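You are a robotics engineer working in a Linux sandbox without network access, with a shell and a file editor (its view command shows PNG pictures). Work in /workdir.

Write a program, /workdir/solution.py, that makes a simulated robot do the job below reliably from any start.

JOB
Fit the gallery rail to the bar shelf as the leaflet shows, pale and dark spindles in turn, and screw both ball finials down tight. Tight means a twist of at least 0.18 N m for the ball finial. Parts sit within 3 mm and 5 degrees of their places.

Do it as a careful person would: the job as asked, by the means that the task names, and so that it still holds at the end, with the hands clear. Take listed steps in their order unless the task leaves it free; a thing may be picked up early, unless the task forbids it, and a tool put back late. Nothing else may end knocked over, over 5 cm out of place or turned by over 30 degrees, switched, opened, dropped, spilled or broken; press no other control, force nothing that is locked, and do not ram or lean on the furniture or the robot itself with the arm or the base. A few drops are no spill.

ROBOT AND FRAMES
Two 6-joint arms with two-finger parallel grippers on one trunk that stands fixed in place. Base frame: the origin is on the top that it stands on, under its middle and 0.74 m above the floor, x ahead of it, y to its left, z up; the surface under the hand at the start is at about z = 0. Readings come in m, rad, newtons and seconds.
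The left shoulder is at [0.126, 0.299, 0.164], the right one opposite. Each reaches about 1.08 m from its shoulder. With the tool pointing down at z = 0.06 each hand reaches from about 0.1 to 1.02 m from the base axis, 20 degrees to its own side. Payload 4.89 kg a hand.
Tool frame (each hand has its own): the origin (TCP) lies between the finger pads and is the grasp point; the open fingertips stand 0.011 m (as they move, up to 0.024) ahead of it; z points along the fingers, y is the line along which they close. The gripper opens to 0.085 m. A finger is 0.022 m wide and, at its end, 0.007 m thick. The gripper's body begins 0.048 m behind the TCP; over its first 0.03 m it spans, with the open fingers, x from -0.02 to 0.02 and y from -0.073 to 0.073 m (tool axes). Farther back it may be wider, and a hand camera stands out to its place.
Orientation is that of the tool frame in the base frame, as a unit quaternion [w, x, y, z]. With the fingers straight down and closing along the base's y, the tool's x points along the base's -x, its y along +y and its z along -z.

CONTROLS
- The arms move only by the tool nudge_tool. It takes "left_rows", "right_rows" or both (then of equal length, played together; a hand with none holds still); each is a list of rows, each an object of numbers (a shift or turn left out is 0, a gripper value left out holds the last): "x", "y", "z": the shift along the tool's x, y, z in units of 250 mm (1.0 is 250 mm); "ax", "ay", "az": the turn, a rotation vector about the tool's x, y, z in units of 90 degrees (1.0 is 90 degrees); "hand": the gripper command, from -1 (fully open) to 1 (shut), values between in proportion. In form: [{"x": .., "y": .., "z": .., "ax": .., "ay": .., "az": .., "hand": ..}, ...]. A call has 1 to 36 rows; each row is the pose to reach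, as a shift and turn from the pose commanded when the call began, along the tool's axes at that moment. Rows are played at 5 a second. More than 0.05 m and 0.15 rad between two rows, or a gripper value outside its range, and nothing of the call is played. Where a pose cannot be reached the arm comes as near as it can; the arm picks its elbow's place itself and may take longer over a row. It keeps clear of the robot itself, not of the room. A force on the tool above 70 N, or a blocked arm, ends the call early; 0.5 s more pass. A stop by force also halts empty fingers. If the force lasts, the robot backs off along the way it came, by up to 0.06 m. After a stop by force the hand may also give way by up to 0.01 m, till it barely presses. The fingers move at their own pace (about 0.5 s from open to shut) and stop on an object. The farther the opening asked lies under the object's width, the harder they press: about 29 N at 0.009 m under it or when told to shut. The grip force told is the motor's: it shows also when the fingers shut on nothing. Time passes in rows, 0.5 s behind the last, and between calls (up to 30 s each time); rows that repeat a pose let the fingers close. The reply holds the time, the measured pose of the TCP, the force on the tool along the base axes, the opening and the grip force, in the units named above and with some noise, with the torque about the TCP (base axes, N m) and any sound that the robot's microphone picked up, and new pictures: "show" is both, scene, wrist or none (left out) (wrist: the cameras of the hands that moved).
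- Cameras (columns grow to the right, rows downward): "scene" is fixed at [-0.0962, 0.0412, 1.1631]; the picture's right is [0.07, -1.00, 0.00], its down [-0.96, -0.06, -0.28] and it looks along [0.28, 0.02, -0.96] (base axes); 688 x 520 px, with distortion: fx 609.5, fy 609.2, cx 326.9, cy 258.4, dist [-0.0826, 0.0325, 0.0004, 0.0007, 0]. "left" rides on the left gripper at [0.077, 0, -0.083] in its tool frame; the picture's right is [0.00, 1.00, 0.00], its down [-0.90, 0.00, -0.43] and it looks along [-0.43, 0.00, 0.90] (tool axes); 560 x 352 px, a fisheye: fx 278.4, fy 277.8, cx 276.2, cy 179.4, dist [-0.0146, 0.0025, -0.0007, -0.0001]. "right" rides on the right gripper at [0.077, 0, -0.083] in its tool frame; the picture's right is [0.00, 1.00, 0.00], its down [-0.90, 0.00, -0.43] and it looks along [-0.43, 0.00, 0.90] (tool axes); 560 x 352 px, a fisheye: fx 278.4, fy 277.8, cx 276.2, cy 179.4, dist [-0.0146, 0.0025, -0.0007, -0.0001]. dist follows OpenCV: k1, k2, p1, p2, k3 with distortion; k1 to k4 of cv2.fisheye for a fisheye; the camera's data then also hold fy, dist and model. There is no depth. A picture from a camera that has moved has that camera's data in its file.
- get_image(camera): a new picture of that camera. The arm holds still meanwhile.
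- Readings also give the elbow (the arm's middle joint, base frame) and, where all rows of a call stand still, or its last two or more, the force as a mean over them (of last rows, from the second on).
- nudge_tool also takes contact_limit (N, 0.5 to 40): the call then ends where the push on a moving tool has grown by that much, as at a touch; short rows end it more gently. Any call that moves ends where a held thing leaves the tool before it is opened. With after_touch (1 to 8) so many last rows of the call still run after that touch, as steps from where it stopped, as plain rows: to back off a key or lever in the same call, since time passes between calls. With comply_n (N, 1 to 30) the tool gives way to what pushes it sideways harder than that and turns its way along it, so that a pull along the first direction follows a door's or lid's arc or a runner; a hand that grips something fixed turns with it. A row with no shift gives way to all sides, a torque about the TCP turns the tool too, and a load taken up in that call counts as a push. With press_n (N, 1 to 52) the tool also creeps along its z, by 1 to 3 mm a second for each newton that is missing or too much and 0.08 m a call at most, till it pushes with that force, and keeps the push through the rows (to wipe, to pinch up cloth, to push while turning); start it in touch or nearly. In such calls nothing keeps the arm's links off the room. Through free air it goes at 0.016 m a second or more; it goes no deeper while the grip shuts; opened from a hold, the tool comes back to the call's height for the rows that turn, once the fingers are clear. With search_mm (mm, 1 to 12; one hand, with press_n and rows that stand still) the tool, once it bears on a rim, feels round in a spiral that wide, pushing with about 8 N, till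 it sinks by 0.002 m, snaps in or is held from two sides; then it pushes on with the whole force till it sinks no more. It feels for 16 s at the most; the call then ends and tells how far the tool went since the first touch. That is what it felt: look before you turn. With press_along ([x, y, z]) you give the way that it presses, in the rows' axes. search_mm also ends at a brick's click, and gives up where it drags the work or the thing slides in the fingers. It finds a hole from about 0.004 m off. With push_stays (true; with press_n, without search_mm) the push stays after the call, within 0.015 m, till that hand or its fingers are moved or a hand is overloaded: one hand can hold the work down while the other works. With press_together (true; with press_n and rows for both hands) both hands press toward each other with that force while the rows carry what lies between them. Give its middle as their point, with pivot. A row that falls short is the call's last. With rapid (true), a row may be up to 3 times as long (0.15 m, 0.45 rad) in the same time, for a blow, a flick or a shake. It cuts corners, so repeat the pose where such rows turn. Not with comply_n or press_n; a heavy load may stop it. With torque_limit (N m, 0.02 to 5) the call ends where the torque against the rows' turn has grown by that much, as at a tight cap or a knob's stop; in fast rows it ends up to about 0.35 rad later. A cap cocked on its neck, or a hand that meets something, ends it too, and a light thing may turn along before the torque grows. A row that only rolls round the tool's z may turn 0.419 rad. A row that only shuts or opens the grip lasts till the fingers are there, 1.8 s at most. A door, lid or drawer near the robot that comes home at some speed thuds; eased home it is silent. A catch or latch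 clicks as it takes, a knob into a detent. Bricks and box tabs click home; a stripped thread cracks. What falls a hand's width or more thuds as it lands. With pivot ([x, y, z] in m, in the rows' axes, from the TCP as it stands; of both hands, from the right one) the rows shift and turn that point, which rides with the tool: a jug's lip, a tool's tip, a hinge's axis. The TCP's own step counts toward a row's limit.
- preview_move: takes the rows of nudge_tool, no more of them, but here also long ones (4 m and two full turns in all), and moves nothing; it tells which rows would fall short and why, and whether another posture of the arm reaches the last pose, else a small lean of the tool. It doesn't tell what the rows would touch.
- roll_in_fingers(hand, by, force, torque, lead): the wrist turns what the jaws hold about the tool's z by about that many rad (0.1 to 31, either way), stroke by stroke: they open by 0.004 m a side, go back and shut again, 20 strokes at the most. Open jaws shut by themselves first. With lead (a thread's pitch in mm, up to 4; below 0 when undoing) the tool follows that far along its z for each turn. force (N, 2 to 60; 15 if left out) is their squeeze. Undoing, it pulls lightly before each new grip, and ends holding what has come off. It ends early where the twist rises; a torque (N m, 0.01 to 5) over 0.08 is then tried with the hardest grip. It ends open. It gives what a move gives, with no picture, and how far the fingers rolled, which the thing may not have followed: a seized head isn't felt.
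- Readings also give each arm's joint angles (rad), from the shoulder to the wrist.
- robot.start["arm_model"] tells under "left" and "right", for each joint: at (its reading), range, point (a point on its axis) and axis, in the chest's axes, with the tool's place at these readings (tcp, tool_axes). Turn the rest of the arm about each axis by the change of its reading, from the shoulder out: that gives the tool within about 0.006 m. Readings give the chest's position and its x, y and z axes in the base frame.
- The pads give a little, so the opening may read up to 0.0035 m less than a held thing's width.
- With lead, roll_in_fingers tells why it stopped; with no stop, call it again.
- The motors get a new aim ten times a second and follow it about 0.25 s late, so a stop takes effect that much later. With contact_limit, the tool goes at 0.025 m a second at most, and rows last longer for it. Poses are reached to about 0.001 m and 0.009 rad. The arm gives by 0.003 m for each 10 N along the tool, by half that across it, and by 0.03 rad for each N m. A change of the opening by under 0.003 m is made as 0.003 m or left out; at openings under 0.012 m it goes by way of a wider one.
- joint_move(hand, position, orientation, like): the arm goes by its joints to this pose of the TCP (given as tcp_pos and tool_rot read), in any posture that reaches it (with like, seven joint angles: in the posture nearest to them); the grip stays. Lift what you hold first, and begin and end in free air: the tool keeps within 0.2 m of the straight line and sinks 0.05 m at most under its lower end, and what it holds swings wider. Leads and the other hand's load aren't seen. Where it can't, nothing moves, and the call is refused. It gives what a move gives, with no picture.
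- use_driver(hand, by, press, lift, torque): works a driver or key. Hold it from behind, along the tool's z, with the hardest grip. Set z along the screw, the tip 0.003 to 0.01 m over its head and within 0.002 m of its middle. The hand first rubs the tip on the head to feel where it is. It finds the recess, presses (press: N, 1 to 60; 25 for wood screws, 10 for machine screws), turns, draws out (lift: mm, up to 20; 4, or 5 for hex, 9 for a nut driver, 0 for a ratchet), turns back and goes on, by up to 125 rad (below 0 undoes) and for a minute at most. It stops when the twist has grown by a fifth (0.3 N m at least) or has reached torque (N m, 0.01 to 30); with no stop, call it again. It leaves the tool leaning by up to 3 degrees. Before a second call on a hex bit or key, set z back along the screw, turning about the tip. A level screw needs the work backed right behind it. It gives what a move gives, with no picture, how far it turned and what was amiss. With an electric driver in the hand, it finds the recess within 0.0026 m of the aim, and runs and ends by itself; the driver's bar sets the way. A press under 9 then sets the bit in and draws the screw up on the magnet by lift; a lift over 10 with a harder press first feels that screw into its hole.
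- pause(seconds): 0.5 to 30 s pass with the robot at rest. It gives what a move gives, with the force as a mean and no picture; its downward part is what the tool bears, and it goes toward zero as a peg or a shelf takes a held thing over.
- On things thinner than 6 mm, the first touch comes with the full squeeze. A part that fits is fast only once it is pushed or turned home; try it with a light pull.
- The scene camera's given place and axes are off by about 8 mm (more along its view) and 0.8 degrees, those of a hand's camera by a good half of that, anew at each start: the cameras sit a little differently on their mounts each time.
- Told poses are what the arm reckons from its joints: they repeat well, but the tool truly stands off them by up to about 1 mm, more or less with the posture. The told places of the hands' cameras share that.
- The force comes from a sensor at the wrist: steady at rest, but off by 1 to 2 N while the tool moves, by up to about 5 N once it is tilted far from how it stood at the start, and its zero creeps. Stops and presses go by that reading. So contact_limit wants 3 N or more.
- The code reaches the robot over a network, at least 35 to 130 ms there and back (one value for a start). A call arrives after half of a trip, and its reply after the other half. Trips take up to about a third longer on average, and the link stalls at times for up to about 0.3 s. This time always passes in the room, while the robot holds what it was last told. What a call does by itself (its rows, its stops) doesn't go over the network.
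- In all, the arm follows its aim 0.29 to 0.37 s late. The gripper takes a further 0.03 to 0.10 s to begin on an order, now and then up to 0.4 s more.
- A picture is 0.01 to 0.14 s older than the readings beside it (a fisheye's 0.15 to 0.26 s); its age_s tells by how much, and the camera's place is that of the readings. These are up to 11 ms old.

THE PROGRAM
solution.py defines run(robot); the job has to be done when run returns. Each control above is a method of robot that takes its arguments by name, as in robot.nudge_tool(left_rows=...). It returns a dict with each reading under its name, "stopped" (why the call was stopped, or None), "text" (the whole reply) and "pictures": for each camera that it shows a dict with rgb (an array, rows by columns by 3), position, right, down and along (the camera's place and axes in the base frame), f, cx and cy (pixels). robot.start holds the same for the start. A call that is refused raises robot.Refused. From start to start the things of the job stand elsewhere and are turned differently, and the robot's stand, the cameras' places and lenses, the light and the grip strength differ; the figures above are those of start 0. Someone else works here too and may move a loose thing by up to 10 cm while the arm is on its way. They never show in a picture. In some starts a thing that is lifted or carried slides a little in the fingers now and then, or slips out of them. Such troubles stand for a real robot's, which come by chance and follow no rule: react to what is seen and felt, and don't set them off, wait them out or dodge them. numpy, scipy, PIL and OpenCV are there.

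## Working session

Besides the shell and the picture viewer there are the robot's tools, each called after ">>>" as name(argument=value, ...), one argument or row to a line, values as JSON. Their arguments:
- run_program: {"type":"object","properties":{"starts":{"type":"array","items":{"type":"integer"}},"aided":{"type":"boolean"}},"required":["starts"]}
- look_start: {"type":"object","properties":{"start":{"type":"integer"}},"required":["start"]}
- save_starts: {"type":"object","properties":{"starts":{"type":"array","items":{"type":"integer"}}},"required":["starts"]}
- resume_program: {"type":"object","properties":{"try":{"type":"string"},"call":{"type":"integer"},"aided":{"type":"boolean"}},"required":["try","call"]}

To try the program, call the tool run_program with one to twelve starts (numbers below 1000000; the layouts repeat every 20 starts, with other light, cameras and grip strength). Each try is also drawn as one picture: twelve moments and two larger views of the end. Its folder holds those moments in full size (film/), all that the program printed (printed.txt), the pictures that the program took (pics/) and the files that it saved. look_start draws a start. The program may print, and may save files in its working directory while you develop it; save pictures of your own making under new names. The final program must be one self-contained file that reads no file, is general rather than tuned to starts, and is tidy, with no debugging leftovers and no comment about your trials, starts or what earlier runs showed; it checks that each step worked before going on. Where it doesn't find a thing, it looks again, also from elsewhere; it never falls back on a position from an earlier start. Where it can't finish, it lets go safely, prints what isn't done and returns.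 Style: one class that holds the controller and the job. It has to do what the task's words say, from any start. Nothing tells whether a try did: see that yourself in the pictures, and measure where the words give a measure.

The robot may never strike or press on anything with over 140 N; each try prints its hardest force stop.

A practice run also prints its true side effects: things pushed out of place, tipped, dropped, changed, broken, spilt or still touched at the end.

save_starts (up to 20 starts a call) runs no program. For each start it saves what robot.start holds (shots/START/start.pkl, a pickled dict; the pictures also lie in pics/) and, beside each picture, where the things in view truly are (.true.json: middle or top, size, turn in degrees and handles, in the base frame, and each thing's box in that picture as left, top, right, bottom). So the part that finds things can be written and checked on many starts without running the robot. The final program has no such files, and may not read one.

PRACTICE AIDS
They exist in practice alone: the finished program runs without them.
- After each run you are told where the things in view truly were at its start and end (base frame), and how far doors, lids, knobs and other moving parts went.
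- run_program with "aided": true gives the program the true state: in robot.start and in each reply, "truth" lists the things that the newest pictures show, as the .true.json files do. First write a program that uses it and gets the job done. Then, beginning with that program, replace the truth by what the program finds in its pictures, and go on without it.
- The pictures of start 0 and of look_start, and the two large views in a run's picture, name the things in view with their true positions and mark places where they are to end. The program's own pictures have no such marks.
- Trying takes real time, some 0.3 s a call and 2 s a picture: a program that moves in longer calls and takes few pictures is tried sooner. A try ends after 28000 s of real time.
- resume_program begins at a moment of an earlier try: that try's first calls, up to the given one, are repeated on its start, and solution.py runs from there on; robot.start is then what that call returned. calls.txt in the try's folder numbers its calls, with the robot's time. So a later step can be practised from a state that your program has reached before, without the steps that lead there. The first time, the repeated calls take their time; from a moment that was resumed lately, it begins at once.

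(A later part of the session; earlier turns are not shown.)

>>> run_program(
  starts=[601,503,8,513,617,717,701,703,708,713],
  aided=true,
)

```text
start 601: the program ran to its end; ended at 1503 s after 450 calls; force stops 0; side effects: none; picture: runs/045_start601/film.png
truly, at the start (base frame, m): bar shelf middle [0.221, 0.035, 0.06], turned -91.0 degrees; pale spindle middle [0.24, 0.44, 0.053], turned -90.0 degrees; dark spindle middle [0.3, 0.44, 0.053], turned -90.0 degrees; pale spindle middle [0.24, 0.39, 0.053], turned -90.0 degrees; dark spindle middle [0.3, 0.39, 0.053], turned -90.0 degrees; pale spindle middle [0.24, 0.34, 0.053], turned -90.0 degrees; dark spindle middle [0.3, 0.34, 0.053], turned -90.0 degrees; pale spindle middle [0.24, 0.29, 0.053], turned -90.0 degrees; end post middle [0.326, -0.253, 0.039], turned 171.0 degrees; end post middle [0.223, -0.191, 0.039], turned -77.0 degrees; hand rail middle [0.426, 0.419, 0.015], turned 81.0 degrees; ball finial middle [0.276, -0.198, 0.022], turned -133.0 degrees; ball finial middle [0.266, -0.366, 0.013], turned -108.0 degrees; rail rest middle [0.394, 0.368, 0.007], turned -88.0 degrees; gallery rail leaflet middle [0.566, -0.35, 0.133], turned -89.0 degrees; spindle block middle [0.27, 0.365, 0.011], turned -90.0 degrees
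truly, at the end (base frame, m): bar shelf middle [0.22, 0.035, 0.06], turned -91.0 degrees; pale spindle middle [0.168, 0.162, 0.066], turned -90.0 degrees; dark spindle middle [0.167, 0.12, 0.066], turned -75.0 degrees; pale spindle middle [0.166, 0.078, 0.066], turned -15.0 degrees; dark spindle middle [0.164, 0.036, 0.066], turned -75.0 degrees; pale spindle middle [0.164, -0.006, 0.066], turned -60.0 degrees; dark spindle middle [0.163, -0.048, 0.066], turned 135.0 degrees; pale spindle middle [0.162, -0.09, 0.066], turned 15.0 degrees; end post middle [0.169, 0.204, 0.064], turned -112.0 degrees; end post middle [0.161, -0.132, 0.064], turned -68.0 degrees; hand rail middle [0.165, 0.036, 0.101], turned -92.0 degrees; ball finial middle [0.16, -0.132, 0.125], turned -111.0 degrees; ball finial middle [0.169, 0.204, 0.125], turned 115.0 degrees
A ball finial is down and tight at 0.27 N m.
A ball finial is down and tight at 0.27 N m.

start 503: the program ran to its end; ended at 1583 s after 453 calls; force stops 0; side effects: none; picture: runs/045_start503/film.png
truly, at the start (base frame, m): bar shelf middle [0.211, 0.082, 0.06], turned -94.0 degrees; pale spindle middle [0.19, 0.49, 0.053], turned -90.0 degrees; dark spindle middle [0.25, 0.49, 0.053], turned -90.0 degrees; pale spindle middle [0.19, 0.44, 0.053], turned -90.0 degrees; dark spindle middle [0.25, 0.44, 0.053], turned -90.0 degrees; pale spindle middle [0.19, 0.39, 0.053], turned -90.0 degrees; dark spindle middle [0.25, 0.39, 0.053], turned -90.0 degrees; pale spindle middle [0.19, 0.34, 0.053], turned -90.0 degrees; end post middle [0.23, -0.258, 0.039], turned 47.0 degrees; end post middle [0.228, -0.126, 0.036], turned 63.0 degrees; hand rail middle [0.371, 0.391, 0.021], turned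 -96.0 degrees; ball finial middle [0.17, -0.266, 0.022], turned -159.0 degrees; ball finial middle [0.279, -0.319, 0.013], turned -88.0 degrees; rail rest middle [0.371, 0.391, 0.007], turned -96.0 degrees; spindle block middle [0.22, 0.415, 0.011], turned -90.0 degrees; gallery rail leaflet middle [0.509, -0.282, 0.133], turned -91.0 degrees
truly, at the end (base frame, m): bar shelf middle [0.206, 0.082, 0.06], turned -95.0 degrees; pale spindle middle [0.162, 0.213, 0.066], turned -91.0 degrees; dark spindle middle [0.158, 0.171, 0.066], turned 59.0 degrees; pale spindle middle [0.155, 0.129, 0.066], turned -30.0 degrees; dark spindle middle [0.151, 0.087, 0.066], turned -135.0 degrees; pale spindle middle [0.148, 0.045, 0.066], turned -15.0 degrees; dark spindle middle [0.144, 0.003, 0.066], turned 74.0 degrees; pale spindle middle [0.14, -0.038, 0.066], turned -15.0 degrees; end post middle [0.137, -0.08, 0.064], turned -22.0 degrees; end post middle [0.165, 0.255, 0.064], turned 33.0 degrees; hand rail middle [0.151, 0.087, 0.101], turned -95.0 degrees; ball finial middle [0.137, -0.08, 0.125], turned 121.0 degrees; ball finial middle [0.165, 0.254, 0.125], turned -82.0 degrees
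A ball finial is down and tight at 0.27 N m.
A ball finial is down and tight at 0.27 N m.

start 8: the program ran to its end; ended at 1554 s after 484 calls; force stops 0; side effects: none; picture: runs/045_start8/film.png
truly, at the start (base frame, m): bar shelf middle [0.215, 0.044, 0.06], turned -103.0 degrees; pale spindle middle [0.24, 0.44, 0.053], turned -90.0 degrees; dark spindle middle [0.3, 0.44, 0.053], turned -90.0 degrees; pale spindle middle [0.24, 0.39, 0.053], turned -90.0 degrees; dark spindle middle [0.3, 0.39, 0.053], turned -90.0 degrees; pale spindle middle [0.24, 0.34, 0.053], turned -90.0 degrees; dark spindle middle [0.3, 0.34, 0.053], turned -90.0 degrees; pale spindle middle [0.24, 0.29, 0.053], turned -90.0 degrees; end post middle [0.232, -0.381, 0.011], turned 1.0 degrees; end post middle [0.32, -0.311, 0.039], turned 83.0 degrees; hand rail middle [0.389, 0.405, 0.021], turned -89.0 degrees; ball finial middle [0.24, -0.225, 0.026], turned -90.0 degrees; ball finial middle [0.367, -0.18, 0.013], turned 78.0 degrees; gallery rail leaflet middle [0.566, -0.291, 0.133], turned -93.0 degrees; rail rest middle [0.389, 0.405, 0.007], turned -89.0 degrees; spindle block middle [0.27, 0.365, 0.011], turned -90.0 degrees
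truly, at the end (base frame, m): bar shelf middle [0.214, 0.053, 0.06], turned -104.0 degrees; pale spindle middle [0.192, 0.188, 0.066], turned 164.0 degrees; dark spindle middle [0.181, 0.147, 0.066], turned -91.0 degrees; pale spindle middle [0.171, 0.107, 0.066], turned -16.0 degrees; dark spindle middle [0.161, 0.066, 0.066], turned 133.0 degrees; pale spindle middle [0.15, 0.025, 0.066], turned -106.0 degrees; dark spindle middle [0.14, -0.015, 0.066], turned 75.0 degrees; pale spindle middle [0.13, -0.056, 0.066], turned -16.0 degrees; end post middle [0.202, 0.228, 0.064], turned -74.0 degrees; end post middle [0.12, -0.097, 0.064], turned 179.0 degrees; hand rail middle [0.161, 0.066, 0.101], turned -104.0 degrees; ball finial middle [0.12, -0.097, 0.125], turned -45.0 degrees; ball finial middle [0.203, 0.229, 0.125], turned -129.0 degrees
A ball finial is down and tight at 0.27 N m.
Setback with the ball finial: the ball finial was not where it had been.
A ball finial is down and tight at 0.27 N m.

start 513: the program ran to its end; ended at 1539 s after 456 calls; force stops 0; side effects: none; picture: runs/045_start513/film.png
truly, at the start (base frame, m): bar shelf middle [0.227, 0.041, 0.06], turned -92.0 degrees; pale spindle middle [0.24, 0.44, 0.053], turned -90.0 degrees; dark spindle middle [0.3, 0.44, 0.053], turned -90.0 degrees; pale spindle middle [0.24, 0.39, 0.053], turned -90.0 degrees; dark spindle middle [0.3, 0.39, 0.053], turned -90.0 degrees; pale spindle middle [0.24, 0.34, 0.053], turned -90.0 degrees; dark spindle middle [0.3, 0.34, 0.053], turned -90.0 degrees; pale spindle middle [0.24, 0.29, 0.053], turned -90.0 degrees; end post middle [0.307, -0.191, 0.039], turned 45.0 degrees; end post middle [0.313, -0.234, 0.039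], turned 96.0 degrees; hand rail middle [0.427, 0.374, 0.021], turned -106.0 degrees; ball finial middle [0.253, -0.233, 0.022], turned 104.0 degrees; ball finial middle [0.279, -0.346, 0.013], turned -100.0 degrees; gallery rail leaflet middle [0.564, -0.256, 0.133], turned -92.0 degrees; rail rest middle [0.427, 0.374, 0.007], turned -106.0 degrees; peg board middle [0.269, -0.255, 0.012], turned -90.0 degrees
truly, at the end (base frame, m): bar shelf middle [0.225, 0.043, 0.06], turned -92.0 degrees; pale spindle middle [0.174, 0.17, 0.066], turned -105.0 degrees; dark spindle middle [0.172, 0.129, 0.066], turned -76.0 degrees; pale spindle middle [0.171, 0.087, 0.066], turned -15.0 degrees; dark spindle middle [0.17, 0.044, 0.066], turned -76.0 degrees; pale spindle middle [0.168, 0.002, 0.066], turned -105.0 degrees; dark spindle middle [0.167, -0.039, 0.066], turned -75.0 degrees; pale spindle middle [0.165, -0.081, 0.066], turned 11.0 degrees; end post middle [0.164, -0.123, 0.064], turned 73.0 degrees; end post middle [0.175, 0.212, 0.064], turned 96.0 degrees; hand rail middle [0.17, 0.045, 0.101], turned -92.0 degrees; ball finial middle [0.164, -0.123, 0.125], turned -40.0 degrees; ball finial middle [0.175, 0.213, 0.125], turned 141.0 degrees
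Setback with the ball finial: the left arm was stopped on its way: stopped in row 14 (left hand): the held thing left the tool; the commanded pose is now the measured one.
A ball finial is down and tight at 0.27 N m.
A ball finial is down and tight at 0.27 N m.

start 617: the program ran to its end; ended at 1953 s after 586 calls; force stops 0; side effects: none; picture: runs/045_start617/film.png
truly, at the start (base frame, m): bar shelf middle [0.225, 0.047, 0.06], turned -89.0 degrees; pale spindle middle [0.24, 0.44, 0.053], turned -90.0 degrees; dark spindle middle [0.3, 0.44, 0.053], turned -90.0 degrees; pale spindle middle [0.24, 0.39, 0.053], turned -90.0 degrees; dark spindle middle [0.3, 0.39, 0.053], turned -90.0 degrees; pale spindle middle [0.24, 0.34, 0.053], turned -90.0 degrees; dark spindle middle [0.3, 0.34, 0.053], turned -90.0 degrees; pale spindle middle [0.24, 0.29, 0.053], turned -90.0 degrees; end post middle [0.327, -0.193, 0.039], turned 103.0 degrees; end post middle [0.367, -0.275, 0.011], turned -90.0 degrees; hand rail middle [0.435, 0.338, 0.02], turned -109.0 degrees; ball finial middle [0.24, -0.164, 0.016], turned 90.0 degrees; ball finial middle [0.274, -0.367, 0.013], turned -119.0 degrees; gallery rail leaflet middle [0.548, -0.309, 0.133], turned -88.0 degrees; rail rest middle [0.416, 0.319, 0.007], turned -95.0 degrees; net curtain middle [0.591, 0.629, 0.67], its own corners [[0.472, 0.64, 0.17], [0.691, 0.635, 0.163], [0.713, 0.631, 1.163], [0.49, 0.628, 1.17]], 1% lying open
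truly, at the end (base frame, m): bar shelf middle [0.222, 0.048, 0.06], turned -89.0 degrees; pale spindle middle [0.166, 0.173, 0.066], turned -90.0 degrees; dark spindle middle [0.166, 0.131, 0.066], turned -90.0 degrees; pale spindle middle [0.167, 0.089, 0.066], turned -15.0 degrees; dark spindle middle [0.167, 0.047, 0.066], turned -75.0 degrees; pale spindle middle [0.168, 0.005, 0.066], turned -74.0 degrees; dark spindle middle [0.169, -0.037, 0.066], turned -75.0 degrees; pale spindle middle [0.169, -0.079, 0.066], turned 30.0 degrees; end post middle [0.17, -0.121, 0.064], turned -141.0 degrees; end post middle [0.165, 0.215, 0.064], turned -76.0 degrees; hand rail middle [0.167, 0.047, 0.101], turned -89.0 degrees; ball finial middle [0.165, 0.215, 0.125], turned 0.0 degrees; ball finial middle [0.17, -0.121, 0.125], turned 76.0 degrees
Setback with the hand rail: the rail sits askew in the fingers.
Setback with the ball finial: the fingers did not close on the ball finial.
Setback with the ball finial: the fingers stopped 13 mm short of the ball finial.
Setback with the ball finial: the part slipped from the fingers.
A ball finial is down and tight at 0.27 N m.
A ball finial is down and tight at 0.22 N m.

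start 717: the program ran to its end; ended at 1899 s after 570 calls; force stops 0; side effects: none; picture: runs/045_start717/film.png
truly, at the start (base frame, m): bar shelf middle [0.225, 0.047, 0.06], turned -89.0 degrees; pale spindle middle [0.24, 0.44, 0.053], turned -90.0 degrees; dark spindle middle [0.3, 0.44, 0.053], turned -90.0 degrees; pale spindle middle [0.24, 0.39, 0.053], turned -90.0 degrees; dark spindle middle [0.3, 0.39, 0.053], turned -90.0 degrees; pale spindle middle [0.24, 0.34, 0.053], turned -90.0 degrees; dark spindle middle [0.3, 0.34, 0.053], turned -90.0 degrees; pale spindle middle [0.24, 0.29, 0.053], turned -90.0 degrees; end post middle [0.327, -0.193, 0.039], turned 103.0 degrees; end post middle [0.367, -0.275, 0.011], turned -90.0 degrees; hand rail middle [0.435, 0.338, 0.02], turned -109.0 degrees; ball finial middle [0.24, -0.164, 0.016], turned 90.0 degrees; ball finial middle [0.274, -0.367, 0.013], turned -119.0 degrees; gallery rail leaflet middle [0.548, -0.309, 0.133], turned -88.0 degrees; rail rest middle [0.416, 0.319, 0.007], turned -95.0 degrees; spindle block middle [0.27, 0.365, 0.011], turned -90.0 degrees
truly, at the end (base frame, m): bar shelf middle [0.223, 0.046, 0.06], turned -90.0 degrees; pale spindle middle [0.167, 0.171, 0.066], turned -91.0 degrees; dark spindle middle [0.167, 0.129, 0.066], turned -75.0 degrees; pale spindle middle [0.168, 0.087, 0.066], turned -15.0 degrees; dark spindle middle [0.168, 0.045, 0.066], turned -106.0 degrees; pale spindle middle [0.168, 0.003, 0.066], turned 14.0 degrees; dark spindle middle [0.168, -0.039, 0.066], turned -75.0 degrees; pale spindle middle [0.169, -0.081, 0.066], turned 30.0 degrees; end post middle [0.169, -0.123, 0.064], turned 137.0 degrees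; end post middle [0.167, 0.214, 0.064], turned -109.0 degrees; hand rail middle [0.168, 0.046, 0.101], turned -90.0 degrees; ball finial middle [0.167, 0.213, 0.125], turned 48.0 degrees; ball finial middle [0.169, -0.123, 0.125], turned 125.0 degrees
Setback with the hand rail: the rail sits askew in the fingers.
A ball finial is down and tight at 0.27 N m.
Setback with the ball finial: the fingers stopped 12 mm short of the ball finial.
Setback with the ball finial: the fingers stopped 5 mm short of the ball finial.
A ball finial is down and tight at 0.27 N m.

start 701: the program ran to its end; ended at 1639 s after 508 calls; force stops 0; side effects: none; picture: runs/045_start701/film.png
truly, at the start (base frame, m): bar shelf middle [0.221, 0.035, 0.06], turned -91.0 degrees; pale spindle middle [0.24, 0.44, 0.053], turned -90.0 degrees; dark spindle middle [0.3, 0.44, 0.053], turned -90.0 degrees; pale spindle middle [0.24, 0.39, 0.053], turned -90.0 degrees; dark spindle middle [0.3, 0.39, 0.053], turned -90.0 degrees; pale spindle middle [0.24, 0.34, 0.053], turned -90.0 degrees; dark spindle middle [0.3, 0.34, 0.053], turned -90.0 degrees; pale spindle middle [0.24, 0.29, 0.053], turned -90.0 degrees; end post middle [0.326, -0.253, 0.039], turned 171.0 degrees; end post middle [0.223, -0.191, 0.039], turned -77.0 degrees; hand rail middle [0.426, 0.419, 0.015], turned 81.0 degrees; ball finial middle [0.276, -0.198, 0.022], turned -133.0 degrees; ball finial middle [0.266, -0.366, 0.013], turned -108.0 degrees; rail rest middle [0.394, 0.368, 0.007], turned -88.0 degrees; gallery rail leaflet middle [0.566, -0.35, 0.133], turned -89.0 degrees; spindle block middle [0.27, 0.365, 0.011], turned -90.0 degrees
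truly, at the end (base frame, m): bar shelf middle [0.219, 0.036, 0.06], turned -91.0 degrees; pale spindle middle [0.165, 0.079, 0.066], turned 0.0 degrees; dark spindle middle [0.166, 0.121, 0.066], turned -76.0 degrees; pale spindle middle [0.163, -0.004, 0.066], turned -15.0 degrees; dark spindle middle [0.164, 0.037, 0.066], turned -73.0 degrees; pale spindle middle [0.167, 0.163, 0.066], turned -19.0 degrees; end post middle [0.168, 0.205, 0.064], turned 176.0 degrees; end post middle [0.16, -0.131, 0.064], turned -66.0 degrees; hand rail middle [0.164, 0.037, 0.101], turned -91.0 degrees; ball finial middle [0.16, -0.13, 0.125], turned 146.0 degrees; ball finial middle [0.168, 0.205, 0.125], turned 23.0 degrees
Setback with the pale spindle: the spindle has slid to the tips of the fingers.
A ball finial is down and tight at 0.27 N m.
A ball finial is down and tight at 0.27 N m.

start 703: the program ran to its end; ended at 1891 s after 577 calls; force stops 0; side effects: none; picture: runs/045_start703/film.png
truly, at the start (base frame, m): bar shelf middle [0.211, 0.082, 0.06], turned -94.0 degrees; pale spindle middle [0.19, 0.49, 0.053], turned -90.0 degrees; dark spindle middle [0.25, 0.49, 0.053], turned -90.0 degrees; pale spindle middle [0.19, 0.44, 0.053], turned -90.0 degrees; dark spindle middle [0.25, 0.44, 0.053], turned -90.0 degrees; pale spindle middle [0.19, 0.39, 0.053], turned -90.0 degrees; dark spindle middle [0.25, 0.39, 0.053], turned -90.0 degrees; pale spindle middle [0.19, 0.34, 0.053], turned -90.0 degrees; end post middle [0.23, -0.258, 0.039], turned 47.0 degrees; end post middle [0.228, -0.126, 0.036], turned 63.0 degrees; hand rail middle [0.371, 0.391, 0.021], turned -96.0 degrees; ball finial middle [0.17, -0.266, 0.022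], turned -159.0 degrees; ball finial middle [0.279, -0.319, 0.013], turned -88.0 degrees; rail rest middle [0.371, 0.391, 0.007], turned -96.0 degrees; spindle block middle [0.22, 0.415, 0.011], turned -90.0 degrees; gallery rail leaflet middle [0.509, -0.282, 0.133], turned -91.0 degrees
truly, at the end (base frame, m): bar shelf middle [0.209, 0.082, 0.06], turned -95.0 degrees; end post middle [0.14, -0.08, 0.064], turned -16.0 degrees; hand rail middle [0.154, 0.087, 0.101], turned -95.0 degrees; ball finial middle [0.14, -0.08, 0.125], turned -118.0 degrees; ball finial middle [0.169, 0.255, 0.125], turned 56.0 degrees
A ball finial is down and tight at 0.27 N m.
Setback with the ball finial: the ball finial was not where it had been.
Setback with the ball finial: the fingers stopped 5 mm short of the ball finial.
Setback with the ball finial: the fingers stopped 5 mm short of the ball finial.
Setback with the ball finial: the fingers stopped 10 mm short of the ball finial.
A ball finial is down and tight at 0.27 N m.

start 708: the program ran to its end; ended at 1528 s after 447 calls; force stops 0; side effects: none; picture: runs/045_start708/film.png
truly, at the start (base frame, m): bar shelf middle [0.215, 0.044, 0.06], turned -103.0 degrees; pale spindle middle [0.24, 0.44, 0.053], turned -90.0 degrees; dark spindle middle [0.3, 0.44, 0.053], turned -90.0 degrees; pale spindle middle [0.24, 0.39, 0.053], turned -90.0 degrees; dark spindle middle [0.3, 0.39, 0.053], turned -90.0 degrees; pale spindle middle [0.24, 0.34, 0.053], turned -90.0 degrees; dark spindle middle [0.3, 0.34, 0.053], turned -90.0 degrees; pale spindle middle [0.24, 0.29, 0.053], turned -90.0 degrees; end post middle [0.232, -0.381, 0.011], turned 1.0 degrees; end post middle [0.32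, -0.311, 0.039], turned 83.0 degrees; hand rail middle [0.389, 0.405, 0.021], turned -89.0 degrees; ball finial middle [0.24, -0.225, 0.026], turned -90.0 degrees; ball finial middle [0.367, -0.18, 0.013], turned 78.0 degrees; gallery rail leaflet middle [0.566, -0.291, 0.133], turned -93.0 degrees; net curtain middle [0.591, 0.629, 0.67], its own corners [[0.472, 0.64, 0.17], [0.691, 0.635, 0.163], [0.713, 0.631, 1.163], [0.49, 0.628, 1.17]], 1% lying open; rail rest middle [0.389, 0.405, 0.007], turned -89.0 degrees
truly, at the end (base frame, m): bar shelf middle [0.213, 0.045, 0.06], turned -103.0 degrees; pale spindle middle [0.188, 0.18, 0.066], turned 165.0 degrees; dark spindle middle [0.179, 0.139, 0.066], turned -91.0 degrees; pale spindle middle [0.169, 0.098, 0.066], turned -15.0 degrees; dark spindle middle [0.16, 0.057, 0.066], turned 136.0 degrees; pale spindle middle [0.15, 0.016, 0.066], turned -75.0 degrees; dark spindle middle [0.141, -0.025, 0.066], turned 90.0 degrees; end post middle [0.199, 0.221, 0.064], turned 26.0 degrees; end post middle [0.122, -0.106, 0.064], turned 161.0 degrees; hand rail middle [0.159, 0.057, 0.101], turned -103.0 degrees; ball finial middle [0.121, -0.106, 0.125], turned -53.0 degrees; ball finial middle [0.198, 0.221, 0.125], turned -156.0 degrees
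A ball finial is down and tight at 0.27 N m.
A ball finial is down and tight at 0.22 N m.

start 713: the program ran to its end; ended at 1515 s after 437 calls; force stops 0; side effects: none; picture: runs/045_start713/film.png
truly, at the start (base frame, m): bar shelf middle [0.227, 0.041, 0.06], turned -92.0 degrees; pale spindle middle [0.24, 0.44, 0.053], turned -90.0 degrees; dark spindle middle [0.3, 0.44, 0.053], turned -90.0 degrees; pale spindle middle [0.24, 0.39, 0.053], turned -90.0 degrees; dark spindle middle [0.3, 0.39, 0.053], turned -90.0 degrees; pale spindle middle [0.24, 0.34, 0.053], turned -90.0 degrees; dark spindle middle [0.3, 0.34, 0.053], turned -90.0 degrees; pale spindle middle [0.24, 0.29, 0.053], turned -90.0 degrees; end post middle [0.307, -0.191, 0.039], turned 45.0 degrees; end post middle [0.313, -0.234, 0.039], turned 96.0 degrees; hand rail middle [0.427, 0.374, 0.021], turned -106.0 degrees; ball finial middle [0.253, -0.233, 0.022], turned 104.0 degrees; ball finial middle [0.279, -0.346, 0.013], turned -100.0 degrees; gallery rail leaflet middle [0.564, -0.256, 0.133], turned -92.0 degrees; rail rest middle [0.427, 0.374, 0.007], turned -106.0 degrees; peg board middle [0.269, -0.255, 0.012], turned -90.0 degrees
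truly, at the end (base frame, m): bar shelf middle [0.225, 0.041, 0.06], turned -92.0 degrees; pale spindle middle [0.174, 0.169, 0.066], turned -90.0 degrees; dark spindle middle [0.173, 0.127, 0.066], turned -90.0 degrees; pale spindle middle [0.172, 0.085, 0.066], turned -15.0 degrees; dark spindle middle [0.17, 0.043, 0.066], turned -75.0 degrees; pale spindle middle [0.169, 0.001, 0.066], turned -135.0 degrees; dark spindle middle [0.168, -0.041, 0.066], turned -75.0 degrees; pale spindle middle [0.166, -0.083, 0.066], turned 30.0 degrees; end post middle [0.165, -0.125, 0.064], turned 72.0 degrees; hand rail middle [0.17, 0.043, 0.101], turned -92.0 degrees; ball finial middle [0.175, 0.211, 0.125], turned -118.0 degrees; ball finial middle [0.165, -0.125, 0.125], turned 160.0 degrees
A ball finial is down and tight at 0.27 N m.
A ball finial is down and tight at 0.27 N m.
```

```bash
cd /workdir && cp -r src dev/src_045 && cat src/40_find.py src/50_move.py
```

```text
    # ------------------------------------------------------------ finding the parts

    @staticmethod
    def agreed(views, material, grid, known=(), blur=0.0):
        """How much the views together show a material at these points, and how many of them see each point."""
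        total, count = np.zeros((2,) + grid.shape[:-1])
        for view in views:
            pixels, share = project(view, grid), view.shares[material]
            if blur:
                share = cv2.GaussianBlur(share, (0, 0), blur * view.focus[0] / view.eye[2])
            seen = sample(view.free, pixels) > 0.99
            for part in known:
                if part.kind.material == material:
                    seen[seen] = inside_part(part, view.eye, unit(grid[seen] - view.eye)) < -0.002
            total, count = total + sample(share, pixels) * seen, count + seen
        return total / np.maximum(count, 1), count

    def detect_turned(self, kind, views, centre, radius, count):
        """Adds up to so many turned parts of a kind, seen round a point, to the loose ones. Tells whether it did."""
        grid = np.stack([level_grid((-radius, radius), (-radius, radius), z, 0.004)
                         for z in (0.01, 0.022, 0.035, 0.048, 0.06)]) + centre * [1, 1, 0]
        share, seen = self.agreed(views, kind.material, grid, self.known(), 0.003)
        narrow = [cv2.morphologyEx(layer, cv2.MORPH_TOPHAT, np.ones((11, 11))) for layer in share]
        score = narrow * seen / (seen + 0.3) * (seen >= 2)
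        level, score = score.argmax(0), cv2.GaussianBlur(score.max(0), (0, 0), 1)
        peaks = np.argwhere((score > 0.35) & (score == cv2.dilate(score, np.ones((7, 7)))))
        peaks = [grid[level[i, j], i, j] for i, j in sorted(peaks, key=lambda at: -score[tuple(at)])]
        solids = [self.leaflet] + self.mast + list(self.bases.values())
        tries, wanted = count + 8, count
        for near in peaks:
            taken = solids + [solid_of(part) for part in self.known() if part.kind is kind]
            if count and tries and all(distance_to(solid, near) > 0.006 for solid in taken):
                tries -= 1
                count -= self.take_in(self.fit_turned(kind, near, views))
        return count < wanted

    def detect_rail(self, views, centre, radius):
        best, span = [], (-radius - 0.15, radius + 0.15)
        for z in (0.02, 0.045, 0.115):
            grid = level_grid(span, span, z, 0.004) + centre * [1, 1, 0]
            wood = self.agreed(views, 'wood', grid, self.known())[0]
            best.append(best_patch(wood, grid, outlined(RAIL.half), np.arange(0, 180, 2.5) * DEG))
        score, place, axes = max(best, key=lambda patch: patch[0])
        if score > 0.25:
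            guesses = [part_at(RAIL, place + up * Z, axes @ turn(roll * DEG * X))
                       for roll in (-45, 0, 45, 90) for up in (-0.012, -0.006, 0, 0.008)]
            self.take_in(fit_part(guesses, views, self.known()))

    def fit_turned(self, kind, near, views):
        fits = [fit_part(guesses(kind, near), views, self.known()) for guesses in (standing, any_way_round)]
        return max(fits, key=lambda part: part.match * self.rests(part))

    def rests(self, part):
        """Whether a part is at a height at which something could bear it."""
        bottom = part.middle[2] - lowest(part.kind, part.axes)
        over_shelf = distance_to(solid_of(self.shelf_body()), part.middle * [1, 1, 0]) < 0.01
        return -0.006 < bottom < (0.028 if not over_shelf else 0.13 if part.kind is RAIL else 0.045)

    def take_in(self, part, least=0.47):
        """Accepts a fitted part as a loose one, if it matches the pictures so well and rests on something."""
        good = part.match > least and self.rests(part)
        self.note('  found' if good else '  rejected', self.describe(part))
        if good:
            self.loose.append(part)
        return good

    def missing(self, kind):
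        return (sum(seat.kind is kind and not seat.filled for seat in self.seats)
                - sum(part.kind is kind for part in self.loose + [self.load[hand] for hand in SIDE if self.load[hand]]))

    def survey(self, hand, centre, radius, eyes, earlier=()):
        """Pictures a stretch of the bench and finds afresh what lies in it. Returns the pictures."""
        centre = np.append(centre, 0.02)
        views = [*earlier, *(view for eye in eyes for view in self.look(hand, centre, np.array(eye), [X, -X]))]
        if len(views) < 2:
            return views
        self.loose = [part for part in self.loose if np.abs(part.middle - centre)[:2].max() > radius - 0.03]
        if self.missing(RAIL):
            self.detect_rail(views, centre, radius)
        for kind in (PALE, POST, FINIAL, DARK):
            # Each part that is found makes those behind it easier to tell apart.
            while self.missing(kind) and self.detect_turned(kind, views, centre, radius, self.missing(kind)):
                continue
        self.map_clutter(views, centre, radius)
        return views

    def find_leaflet(self, hand):
        """The leaflet stands like a roof on the bench: its front board leans back from where the paper begins."""
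        def front_edge(along, back):
            paper = (np.abs(along) < 0.21) & (back > 0) & (back < 0.03)
            return 2.0 * paper - ((np.abs(along) < 0.228) & (np.abs(back) < 0.03))

        grid = level_grid((0.3, 0.65), (-0.7, 0.1), 0, 0.004)
        for eye in ([0.3, -0.18, 0.42], [0.33, -0.08, 0.45]):
            views = self.look(hand, np.array([0.43, -0.27, 0]), np.array(eye), [X, -X])
            score, place, axes = best_patch(self.agreed(views, 'grey', grid)[0], grid, front_edge,
                                            np.arange(-120, -59, 1.5) * DEG)
            self.note('leaflet', score, place, turn_of(axes)[2] / DEG)
            if score > 0.4:
                leaning = axes @ turn(-LEAFLET_LEAN * X)
                self.leaflet = box(place + leaning @ [0, 0.08, 0.143], leaning, [0.44, 0.172, 0.3])
                return

    def map_clutter(self, views, centre, radius):
        """Notes points on the low things that the fingers should keep off: boards, rests, the block and the duster."""
        def layer(z, *shown):
            grid = level_grid((-radius, radius), (-radius, radius), z, 0.004) + centre * [1, 1, 0]
            share = sum(self.agreed(views, material, grid, self.known())[0] for material in shown)
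            filled = cv2.morphologyEx(np.uint8(share > 0.7), cv2.MORPH_OPEN, np.ones((3, 3))) > 0
            return Item(grid=grid, share=share, filled=filled, blur=share * (1 - share))

        # A grey thing is as high as the level at which the pictures agree best on its outline.
        low, high = layer(0.006, 'grey'), layer(0.02, 'grey')
        things = cv2.connectedComponents(np.uint8(low.share + high.share > 0.3))[1]
        high.filled &= np.bincount(things.ravel(), (low.blur - 1.15 * high.blur).ravel())[things] > 0
        # In shade the duster has the colour of brass. The fingers keep from above it too, lest they pinch up a fold.
        duster = np.any([layer(z, 'cloth', 'brass').filled for z in (0.006, 0.014, 0.022)], 0)
        folds = [low.grid[duster] + up * Z for up in np.arange(0, 0.026, 0.004)]
        farther = self.clutter.data[np.abs(self.clutter.data - centre)[:, :2].max(1) > radius]
        self.clutter = cKDTree(np.vstack([farther, low.grid[low.filled], high.grid[high.filled], *folds]))

    def find(self, kind):
        """The loose parts of a kind; the bench is searched, stretch by stretch, if none is known."""
        for _ in range(len(STRETCHES) + 1):
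            parts = [part for part in self.loose if part.kind is kind]
            if parts:
                return parts
            self.survey(*STRETCHES[self.stretch])
            self.stretch = (self.stretch + 1) % len(STRETCHES)
        raise Setback(f'no loose {kind.name} was found')

    def inspect(self, hand, part):
        """Measures a loose part from close by, as it lies now."""
        kind = part.kind
        views = self.look_round(hand, part.middle, 0.22 if kind is RAIL else 0.15, 3, part)
        self.loose.remove(part)
        if len(views) > 1:
            fresh = fit_part([part], views, self.known())
            if kind is not RAIL and (fresh.match < 0.6 or tilt_of(fresh.axes) > 0):
                fresh = max(fresh, self.fit_turned(kind, part.middle, views), key=lambda fit: fit.match)
            if self.take_in(fresh, 0.38):
                self.map_clutter(views, fresh.middle, 0.07)
                return fresh
        self.look_near(hand, part.middle)
        raise Setback(f'the {kind.name} was not where it had been')

    def look_near(self, hand, place, earlier=()):
        """Surveys the bench round a place."""
        x, y, s = *place[:2], SIDE[hand]
        eyes = [(x, y, 0.33), (x + 0.1, y + 0.1 * s, 0.3), (x - 0.06, y + 0.12 * s, 0.3)]
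        self.survey(hand, (x, y), 0.18, eyes, earlier)

    # ------------------------------------------------------------ planning a part's move

    def way_in(self, hand, options, opening, but, rise=None):
        """The handiest clear way straight in to one of these (part's pose, hold): from so far above, or to pick it."""
        ways = []
        for part, hold in options:
            place, axes = tool_for(part, hold)
            if axes[2, 2] < -0.47:
                top = 0 if rise else max(part.middle[2] + lowest(part.kind, -part.axes) + 0.022, 0.07)
                back = rise * Z if rise else -0.03 * axes[:, 2] + Z * max(top - place[2] + 0.006 * axes[2, 2], 0)
                ways.append(Item(part=part, hold=hold, place=place, axes=axes, back=back, opening=opening))
        if not ways:
            return None
        places, axes, backs = (np.array([getattr(way, name) for way in ways]) for name in ('place', 'axes', 'back'))
        stops = places[:, None] + backs[:, None] * np.array([[1], [0.5], [0.2], [0]])
        lines, reached = self.postures(hand, stops, axes[:, None])
        rooms, reached = np.full(len(ways), -1.0), reached.all(1)
        rooms[reached] = self.clearance(hand, lines[reached].reshape(-1, 6), opening, but).reshape(-1, 4).min(1)
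        balls = np.vstack(hand_balls(opening))
        for way, line, room in zip(ways, lines, rooms):
            way.above, way.cost = line[0], np.inf
            # A seat in a narrow place may leave no way but one that cuts into the margins.
            if room > (-0.003 if but in self.seats else 0):
                gap = (self.clutter.query(way.place + balls[:, :3] @ way.axes.T, distance_upper_bound=0.05)[0]
                       - balls[:, 3]).min()
                failed = sum(np.linalg.norm(place - way.place) < 0.012 and abs(axes[:, 1] @ way.axes[:, 1]) > 0.93
                             and axes[:, 2] @ way.axes[:, 2] > 0.98 for place, axes in self.blocked)
                way.cost = (slant_cost(way.axes) + 0.4 * max(way.axes[2, 0], 0) + 2 * abs(way.axes[2, 1])
                            + max(1 - room / 0.01, 0) + 250 * max(0.005 - gap, 0) + 1.2 * (gap < 0.002) + 3 * failed
                            + (room <= 0) + 2 * max(line[-1, 2] - 2.2, 0) + 0.04 * self.effort(hand, way.above))
        best = min(ways, key=lambda way: way.cost)
        return best if best.cost < np.inf else None

    def way_to(self, hand, hold, goals, seat=None):
        """The way in to one of these poses for a part that is held so: in its seat, or on the bench."""
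        options = [(spun, hold) for goal in goals for spun in spins_of(goal)]
        return self.way_in(hand, options, hold.kind.width + 0.01, seat, hold.kind.rise if seat else 0.07)

    def ways_to_take(self, hand, part, leans):
        """The best way to pick a part with each of these leans, the handiest first."""
        shape, ways = graspable(part), []
        grips = shape.kind.grips if tilt_of(shape.axes) > 45 * DEG else shape.kind.grips[:1]
        # Where room is short, the fingers open less, and take the part nearer their tips or at another place.
        manners = [(0.018, 0, 0), (0.01, 0, 0.3), (0.01, 0.5, 0.8), (0.01, 0.8, 1.2)]
        for lean in np.array(sorted({sign * lean for lean in leans for sign in (-1, 1)})) * DEG:
            steep = [spun for spun in spins_of(shape) if spun.axes[2] @ [np.sin(lean), 0, np.cos(lean)] > 0.47]
            for grip in grips:
                found = []
                for spare, shallow, penalty in manners:
                    if all(way.cost > 1 + slant_cost(way.axes) for way in found):
                        options = [(spun, pinched(spun, lean, grip, shallow)) for spun in steep]
                        way = self.way_in(hand, options, shape.kind.width + spare, part)
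                        if way:
                            way.cost, way.fits = way.cost + penalty + 0.3 * (grip != grips[0]), grip == grips[0]
                            found.append(way)
                ways += sorted(found, key=lambda way: way.cost)[:1]
                if any(way.cost < 2 for way in found):
                    break
        return sorted(ways, key=lambda way: way.cost)

    def best_move(self, hand, takes, goal, seat=None):
        """The best of these ways to take a part that lets the hand bring it to a pose, or None."""
        best = None
        for take in takes:
            onward = (best is None or take.cost < best.cost) and self.way_to(hand, take.hold, [goal], seat)
            if onward and (best is None or take.cost + onward.cost < best.cost):
                best = Item(hand=hand, take=take, goal=goal, seat=seat, cost=take.cost + onward.cost)
        return best

    def free_spots(self, kind, but=None):
        """A few places on the bench ahead of the shelf, best first, with room for a part and the hand."""
        if kind.name == RAIL.name:
            spots, reach = level_grid((0.4, 0.57), (0.15, 0.38), 0.01, 0.02), np.arange(-0.2, 0.21, 0.02)
        else:
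            spots, reach = level_grid((0.32, 0.53), (-0.1, 0.25), 0.01, 0.02), np.zeros(1)
        spots = spots.reshape(-1, 3)
        points = spots[:, None] + reach[:, None] * Y
        room = np.min([distance_to(solid, points) for solid in self.obstacles(but)]
                      + [self.clutter.query(points)[0] + 0.01], (0, 2))
        merit = np.minimum(room, 0.12) - 0.1 * np.linalg.norm(spots - OPEN_BENCH, axis=1)
        chosen = []
        for i in np.argsort(-merit):
            if len(chosen) < 3 and room[i] > 0.04 and all(np.linalg.norm(spots[i] - spot) > 0.05 for spot in chosen):
                chosen.append(spots[i])
        return chosen

    def next_move(self, hands, part, seat, stops=2):
        """The first move of the best plan that takes a part to its seat, with at most so many stops on the bench.

        A post or finial goes on its stud only from standing, and the rail only from lying flat. With no seat, the part
        goes no farther than to a free spot.
        """
        kind, shape = part.kind, graspable(part)
        level = shape.kind is kind and abs(part.axes[2, 1]) < 0.1 and part.axes[2, 2] > 0.985
        leans = (0, 12, 25) if kind is RAIL or level else (0, 12, 25, 35, 45, 55, 70, 90, 110, 125, 140)
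        takes = {hand: self.ways_to_take(hand, part, leans) for hand in hands}
        good = {hand: [take for take in takes[hand] if take.cost < POOR_WAY] for hand in hands}
        takes, moves = good if any(good.values()) else takes, []

        def consider(move, later=0.0):
            if move:
                move.cost += later + 0.3 * (move.hand != self.hand)
                moves.append(move)

        if seat and (level or kind in (PALE, DARK)):
            for hand in hands:
                consider(self.best_move(hand, [take for take in takes[hand] if take.fits], self.seated(seat), seat))
        for how in range(1, stops + 1):
            goals = [goal for spot in self.free_spots(kind, part) for goal in resting(shape.kind, spot, how)]
            for goal, hand in product(goals, hands):
                least = min((move.cost for move in moves), default=np.inf)
                if takes[hand] and least > takes[hand][0].cost + 1.7 * how + 0.5 * len(moves):
                    move = self.best_move(hand, takes[hand], goal)
                    if move and (kind is RAIL or not seat):
                        consider(move, 1)
                    elif move and move.cost + how < least:
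                        following = self.next_move(SIDE, goal, seat, how - 1)
                        consider(following and move, following and 1 + following.cost)
        return min(moves, key=lambda move: move.cost, default=None)

    def in_the_way(self, part, seat):
        """A loose part next to this one that can be put aside, and that alone keeps the hands from it; or None."""
        for other in [other for other in self.loose if other is not part]:
            if distance_to(solid_of(other), part.middle) < 0.08:
                self.loose.remove(other)
                freed = is_good(self.next_move(SIDE, part, seat))
                self.loose.append(other)
                if freed and is_good(self.next_move(SIDE, other, None)):
                    return other
        return None

    # ------------------------------------------------------------ picking and setting down

    def holds(self, hand):
        return self.load[hand] is not None and self.width(hand) > 0.005

    def keep_hold(self, hand):
        if not self.holds(hand):
            raise Setback('the part slipped from the fingers')

    def go_to(self, hand, way, opening=None):
        if not self.travel(hand, way.above, 2, opening):
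            self.blocked.append((way.place, way.axes))
            return False
        return True

    def descend(self, hand, height, step, limit, **options):
        """Goes straight down, to this height or to a touch. Tells how far above that height it ended."""
        drop = self.pose(hand)[0][2] - height
        if drop > 0:
            self.shift(hand, np.linspace(0, -drop, int(drop / step) + 2)[1:, None] * Z, contact_limit=limit, **options)
        return self.pose(hand)[0][2] - height

    def rise(self, hand, by):
        return self.shift(hand, np.linspace(0, by, int(by / 0.012) + 2)[1:, None] * Z)

    def reach_in(self, hand, way):
        """Brings the open fingers round a part, and backs out again if they meet something."""
        self.slide(hand, way.place, step=0.005, contact_limit=5)
        short = np.linalg.norm(self.pose(hand)[0] - way.place)
        if short > 0.0035:
            self.blocked.append((way.place, way.axes))
            self.slide(hand, way.place + way.back, step=0.012)
            raise Setback(f'the fingers stopped {short * 1000:.0f} mm short of the {way.part.kind.name}')
        if self.force(hand)[2] > 3:
            self.rise(hand, 0.001)

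    def pick(self, hand, part, way):
        kind = way.part.kind
        if not self.go_to(hand, way, way.opening):
            raise Setback(f'the hand did not get to the {kind.name}')
        still = match(part, [evidence(self.shoot(hand), part, 0.006, 0.001, self.known(part))])
        self.note('  still', round(still, 2))
        if still < 0.2:
            self.loose.remove(part)
            self.look_near(hand, part.middle)
            raise Setback(f'the {kind.name} has been moved')
        self.reach_in(hand, way)
        self.grip(hand, 0.0)
        self.note('  gripped', self.width(hand), self.force(hand), (self.pose(hand)[0] - way.place) * 1000)
        if not -0.0045 < self.width(hand) - kind.width < 0.005:
            self.blocked.append((way.place, way.axes))
            if self.width(hand) < 0.003:
                self.loose.remove(part)
            self.grip(hand, way.opening)
            self.slide(hand, way.place + way.back, step=0.012)
            raise Setback(f'the fingers did not close on the {kind.name}')
        hold = hold_of(way.part, *self.pose(hand))
        self.load[hand] = part_at(kind, hold.middle * [1, 0, 1], way.hold.axes)
        self.opening[hand] = self.width(hand)
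        self.loose.remove(part)
        self.rise(hand, max(0.07 - part.middle[2] + lowest(part.kind, part.axes), 0.035))
        self.keep_hold(hand)
        if kind is RAIL and self.width(hand) > kind.width + 0.0015:
            raise Setback('the rail sits askew in the fingers')

    def let_go(self, hand, rise):
        self.grip(hand, self.load[hand].kind.width + 0.01)
        self.load[hand] = None
        self.rise(hand, rise)

    def set_down(self, hand, goals):
        """Sets the held part on the bench in one of these poses. Tells whether there was a way to."""
        for _ in range(3):
            way = self.way_to(hand, self.load[hand], goals)
            if way and self.go_to(hand, way):
                self.keep_hold(hand)
                self.descend(hand, way.place[2] + 0.012, 0.005, 4)
                self.descend(hand, way.place[2] - 0.006, 0.002, 3)
                self.keep_hold(hand)
                self.note('  set down', (self.pose(hand)[0] - way.place) * 1000, self.force(hand))
                part = carried(self.load[hand], *self.pose(hand))
                if part.kind is RAIL_ON_EDGE:
                    self.tip_over(hand, part)
                else:
                    self.let_go(hand, 0.07)
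                    self.loose.append(part)
                return True
        return False

    def tip_over(self, hand, rail):
        """Lets go of the rail as it leans on its edge, so that it settles on its broad face."""
        self.grip(hand, rail.kind.width + 0.006)
        self.load[hand] = None
        place, axes = self.aim[hand]
        self.slide(hand, place - 0.03 * axes[:, 2], step=0.004)
        self.rise(hand, 0.05)
        middle = np.append(rail.middle[:2], RAIL.half[2]) + RAIL.half[2] * unit(rail.axes[:, 2] * [1, 1, 0])
        self.loose.append(part_at(RAIL, middle, frame(Z, rail.axes[:, 0])))

    def put_aside(self, hand):
        """Sets down what the hand holds, as gently as the grip allows: the fingertips may reach the bench first."""
        kind = self.load[hand].kind
        for rest, gap, spot in product((1, 2, 3), (0, 0.005), self.free_spots(kind)):
            goals = [part_at(kind, goal.middle + gap * Z, goal.axes) for goal in resting(kind, spot, rest)]
            if goals and self.set_down(hand, goals):
                return
        raise Setback(f'there is no room to set down the {kind.name}')

    def pushes(self, part):
        """Level shifts that would give a part more room without running it into anything, the best first."""
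        solids = [solid for solid in self.obstacles(part) + self.mast + list(self.bases.values())
                  if solid.centre[2] + np.abs(solid.axes[2]) @ solid.half + solid.radius > part.middle[2]]
        higher = self.clutter.data[:, 2] > part.middle[2] - lowest(part.kind, part.axes) + 0.003
        # A long part is pushed straight on its end or well on its side; otherwise the fingers would glance off.
        balls, ways = balls_of(part), ring(1, 24)
        ways = ways[(np.abs(ways[:, 1]) < 0.1) | (np.abs(ways[:, 1]) > 0.7) | (part.kind is FINIAL)]
        shifts = np.vstack([0.045 * ways, 0.09 * ways]) @ frame(Z, balls[-1, :3] - balls[0, :3] + 1e-6 * X).T
        tracks = balls[:, :3] + (shifts[:, None] * np.linspace(0, 1, 7)[:, None])[:, :, None]
        room = np.min([distance_to(solid, tracks) for solid in solids]
                      + [cKDTree(self.clutter.data[higher, :2]).query(tracks[..., :2])[0]], (0, 3))
        merit = np.minimum(room[:, -1], 0.06) - 0.3 * np.linalg.norm(part.middle + shifts - OPEN_BENCH, axis=1)
        clear = room.min(1) > np.minimum(room[:, 0], balls[0, 3]) - 0.002
        return shifts[clear][np.argsort(-merit[clear])]

    def way_behind(self, hand, part, shift):
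        """The way in for the shut fingertips behind a part, from where they can push or rake it by this shift."""
        ahead, aside, balls = unit(shift), unit(np.cross(Z, shift)), balls_of(part)
        offsets = balls[:, :3] - part.middle
        tools = [(frame(turn(lean) @ -Z, x), np.linalg.norm(lean)) for x in (ahead, aside, -ahead, -aside)
                 for lean in np.vstack([np.zeros(3), ring(20 * DEG, 4), ring(40 * DEG, 8)]) @ frame(Z, ahead).T]
        stops = [part_at(part.kind, part.middle + share * shift, part.axes) for share in (0.3, 0.6, 1)]
        best = None
        for side in (0, -0.005, 0.005, -0.011, 0.011, -0.018, 0.018):
            if abs(side) < np.abs(offsets @ aside).max() + 0.006 and (best is None or best.cost > POOR_WAY):
                rear = (balls[:, 3] - offsets @ ahead)[np.abs(offsets @ aside - side) < 0.02].max()
                options = []
                for (axes, lean), gap in product(tools, (0.009, 0.014)):
                    tip = part.middle - (rear + gap) * ahead + side * aside + (0.008 * lean - 0.002) * Z
                    options.append((part, hold_of(part, tip - finger_reach(0) * axes[:, 2], axes)))
                way = self.way_in(hand, options, 0.0, None)
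                if way and all(self.way_in(hand, [(at, way.hold)], 0.0, part) for at in stops):
                    best = way if best is None or way.cost < best.cost else best
        return best

    def sweeps(self, part):
        """Ways to move a part with the shut fingertips, best first. Those after which it can be taken cost less."""
        sweeps = []
        for shift in self.pushes(part):
            ways = {hand: len(sweeps) < 8 and self.way_behind(hand, part, shift) for hand in SIDE}
            if any(ways.values()):
                moved = part_at(part.kind, part.middle + shift, part.axes)
                takes = [take.cost for hand in SIDE for take in self.ways_to_take(hand, moved, (0, 55, 90, 125))]
                later = np.clip(min(takes, default=np.inf) - 2, 0, 3) + 0.12 * len(sweeps)
                sweeps += [Item(hand=hand, shift=shift, way=way, cost=way.cost + later + 0.2 * (hand != self.hand))
                           for hand, way in ways.items() if way]
        return sorted(sweeps, key=lambda sweep: sweep.cost)

    def sweep_clear(self, part, worth):
        """Moves a part toward more room, by a sweep that costs less than it is worth. Tells whether there was one."""
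        for sweep in self.sweeps(part):
            hand, shift, way = sweep.hand, sweep.shift, sweep.way
            if sweep.cost < worth and self.go_to(hand, way):
                self.note('sweep', hand, shift * 1000, round(way.cost, 1), way.axes[:, 2] * 100)
                self.grip(hand, 0.0)
                self.reach_in(hand, way)
                self.slide(hand, way.place + shift, step=0.003, contact_limit=4)
                part.middle = part.middle + (self.pose(hand)[0] - way.place) * [1, 1, 0] - 0.005 * unit(shift)
                self.slide(hand, self.pose(hand)[0] + way.back, step=0.012)
                return True
        return False
```

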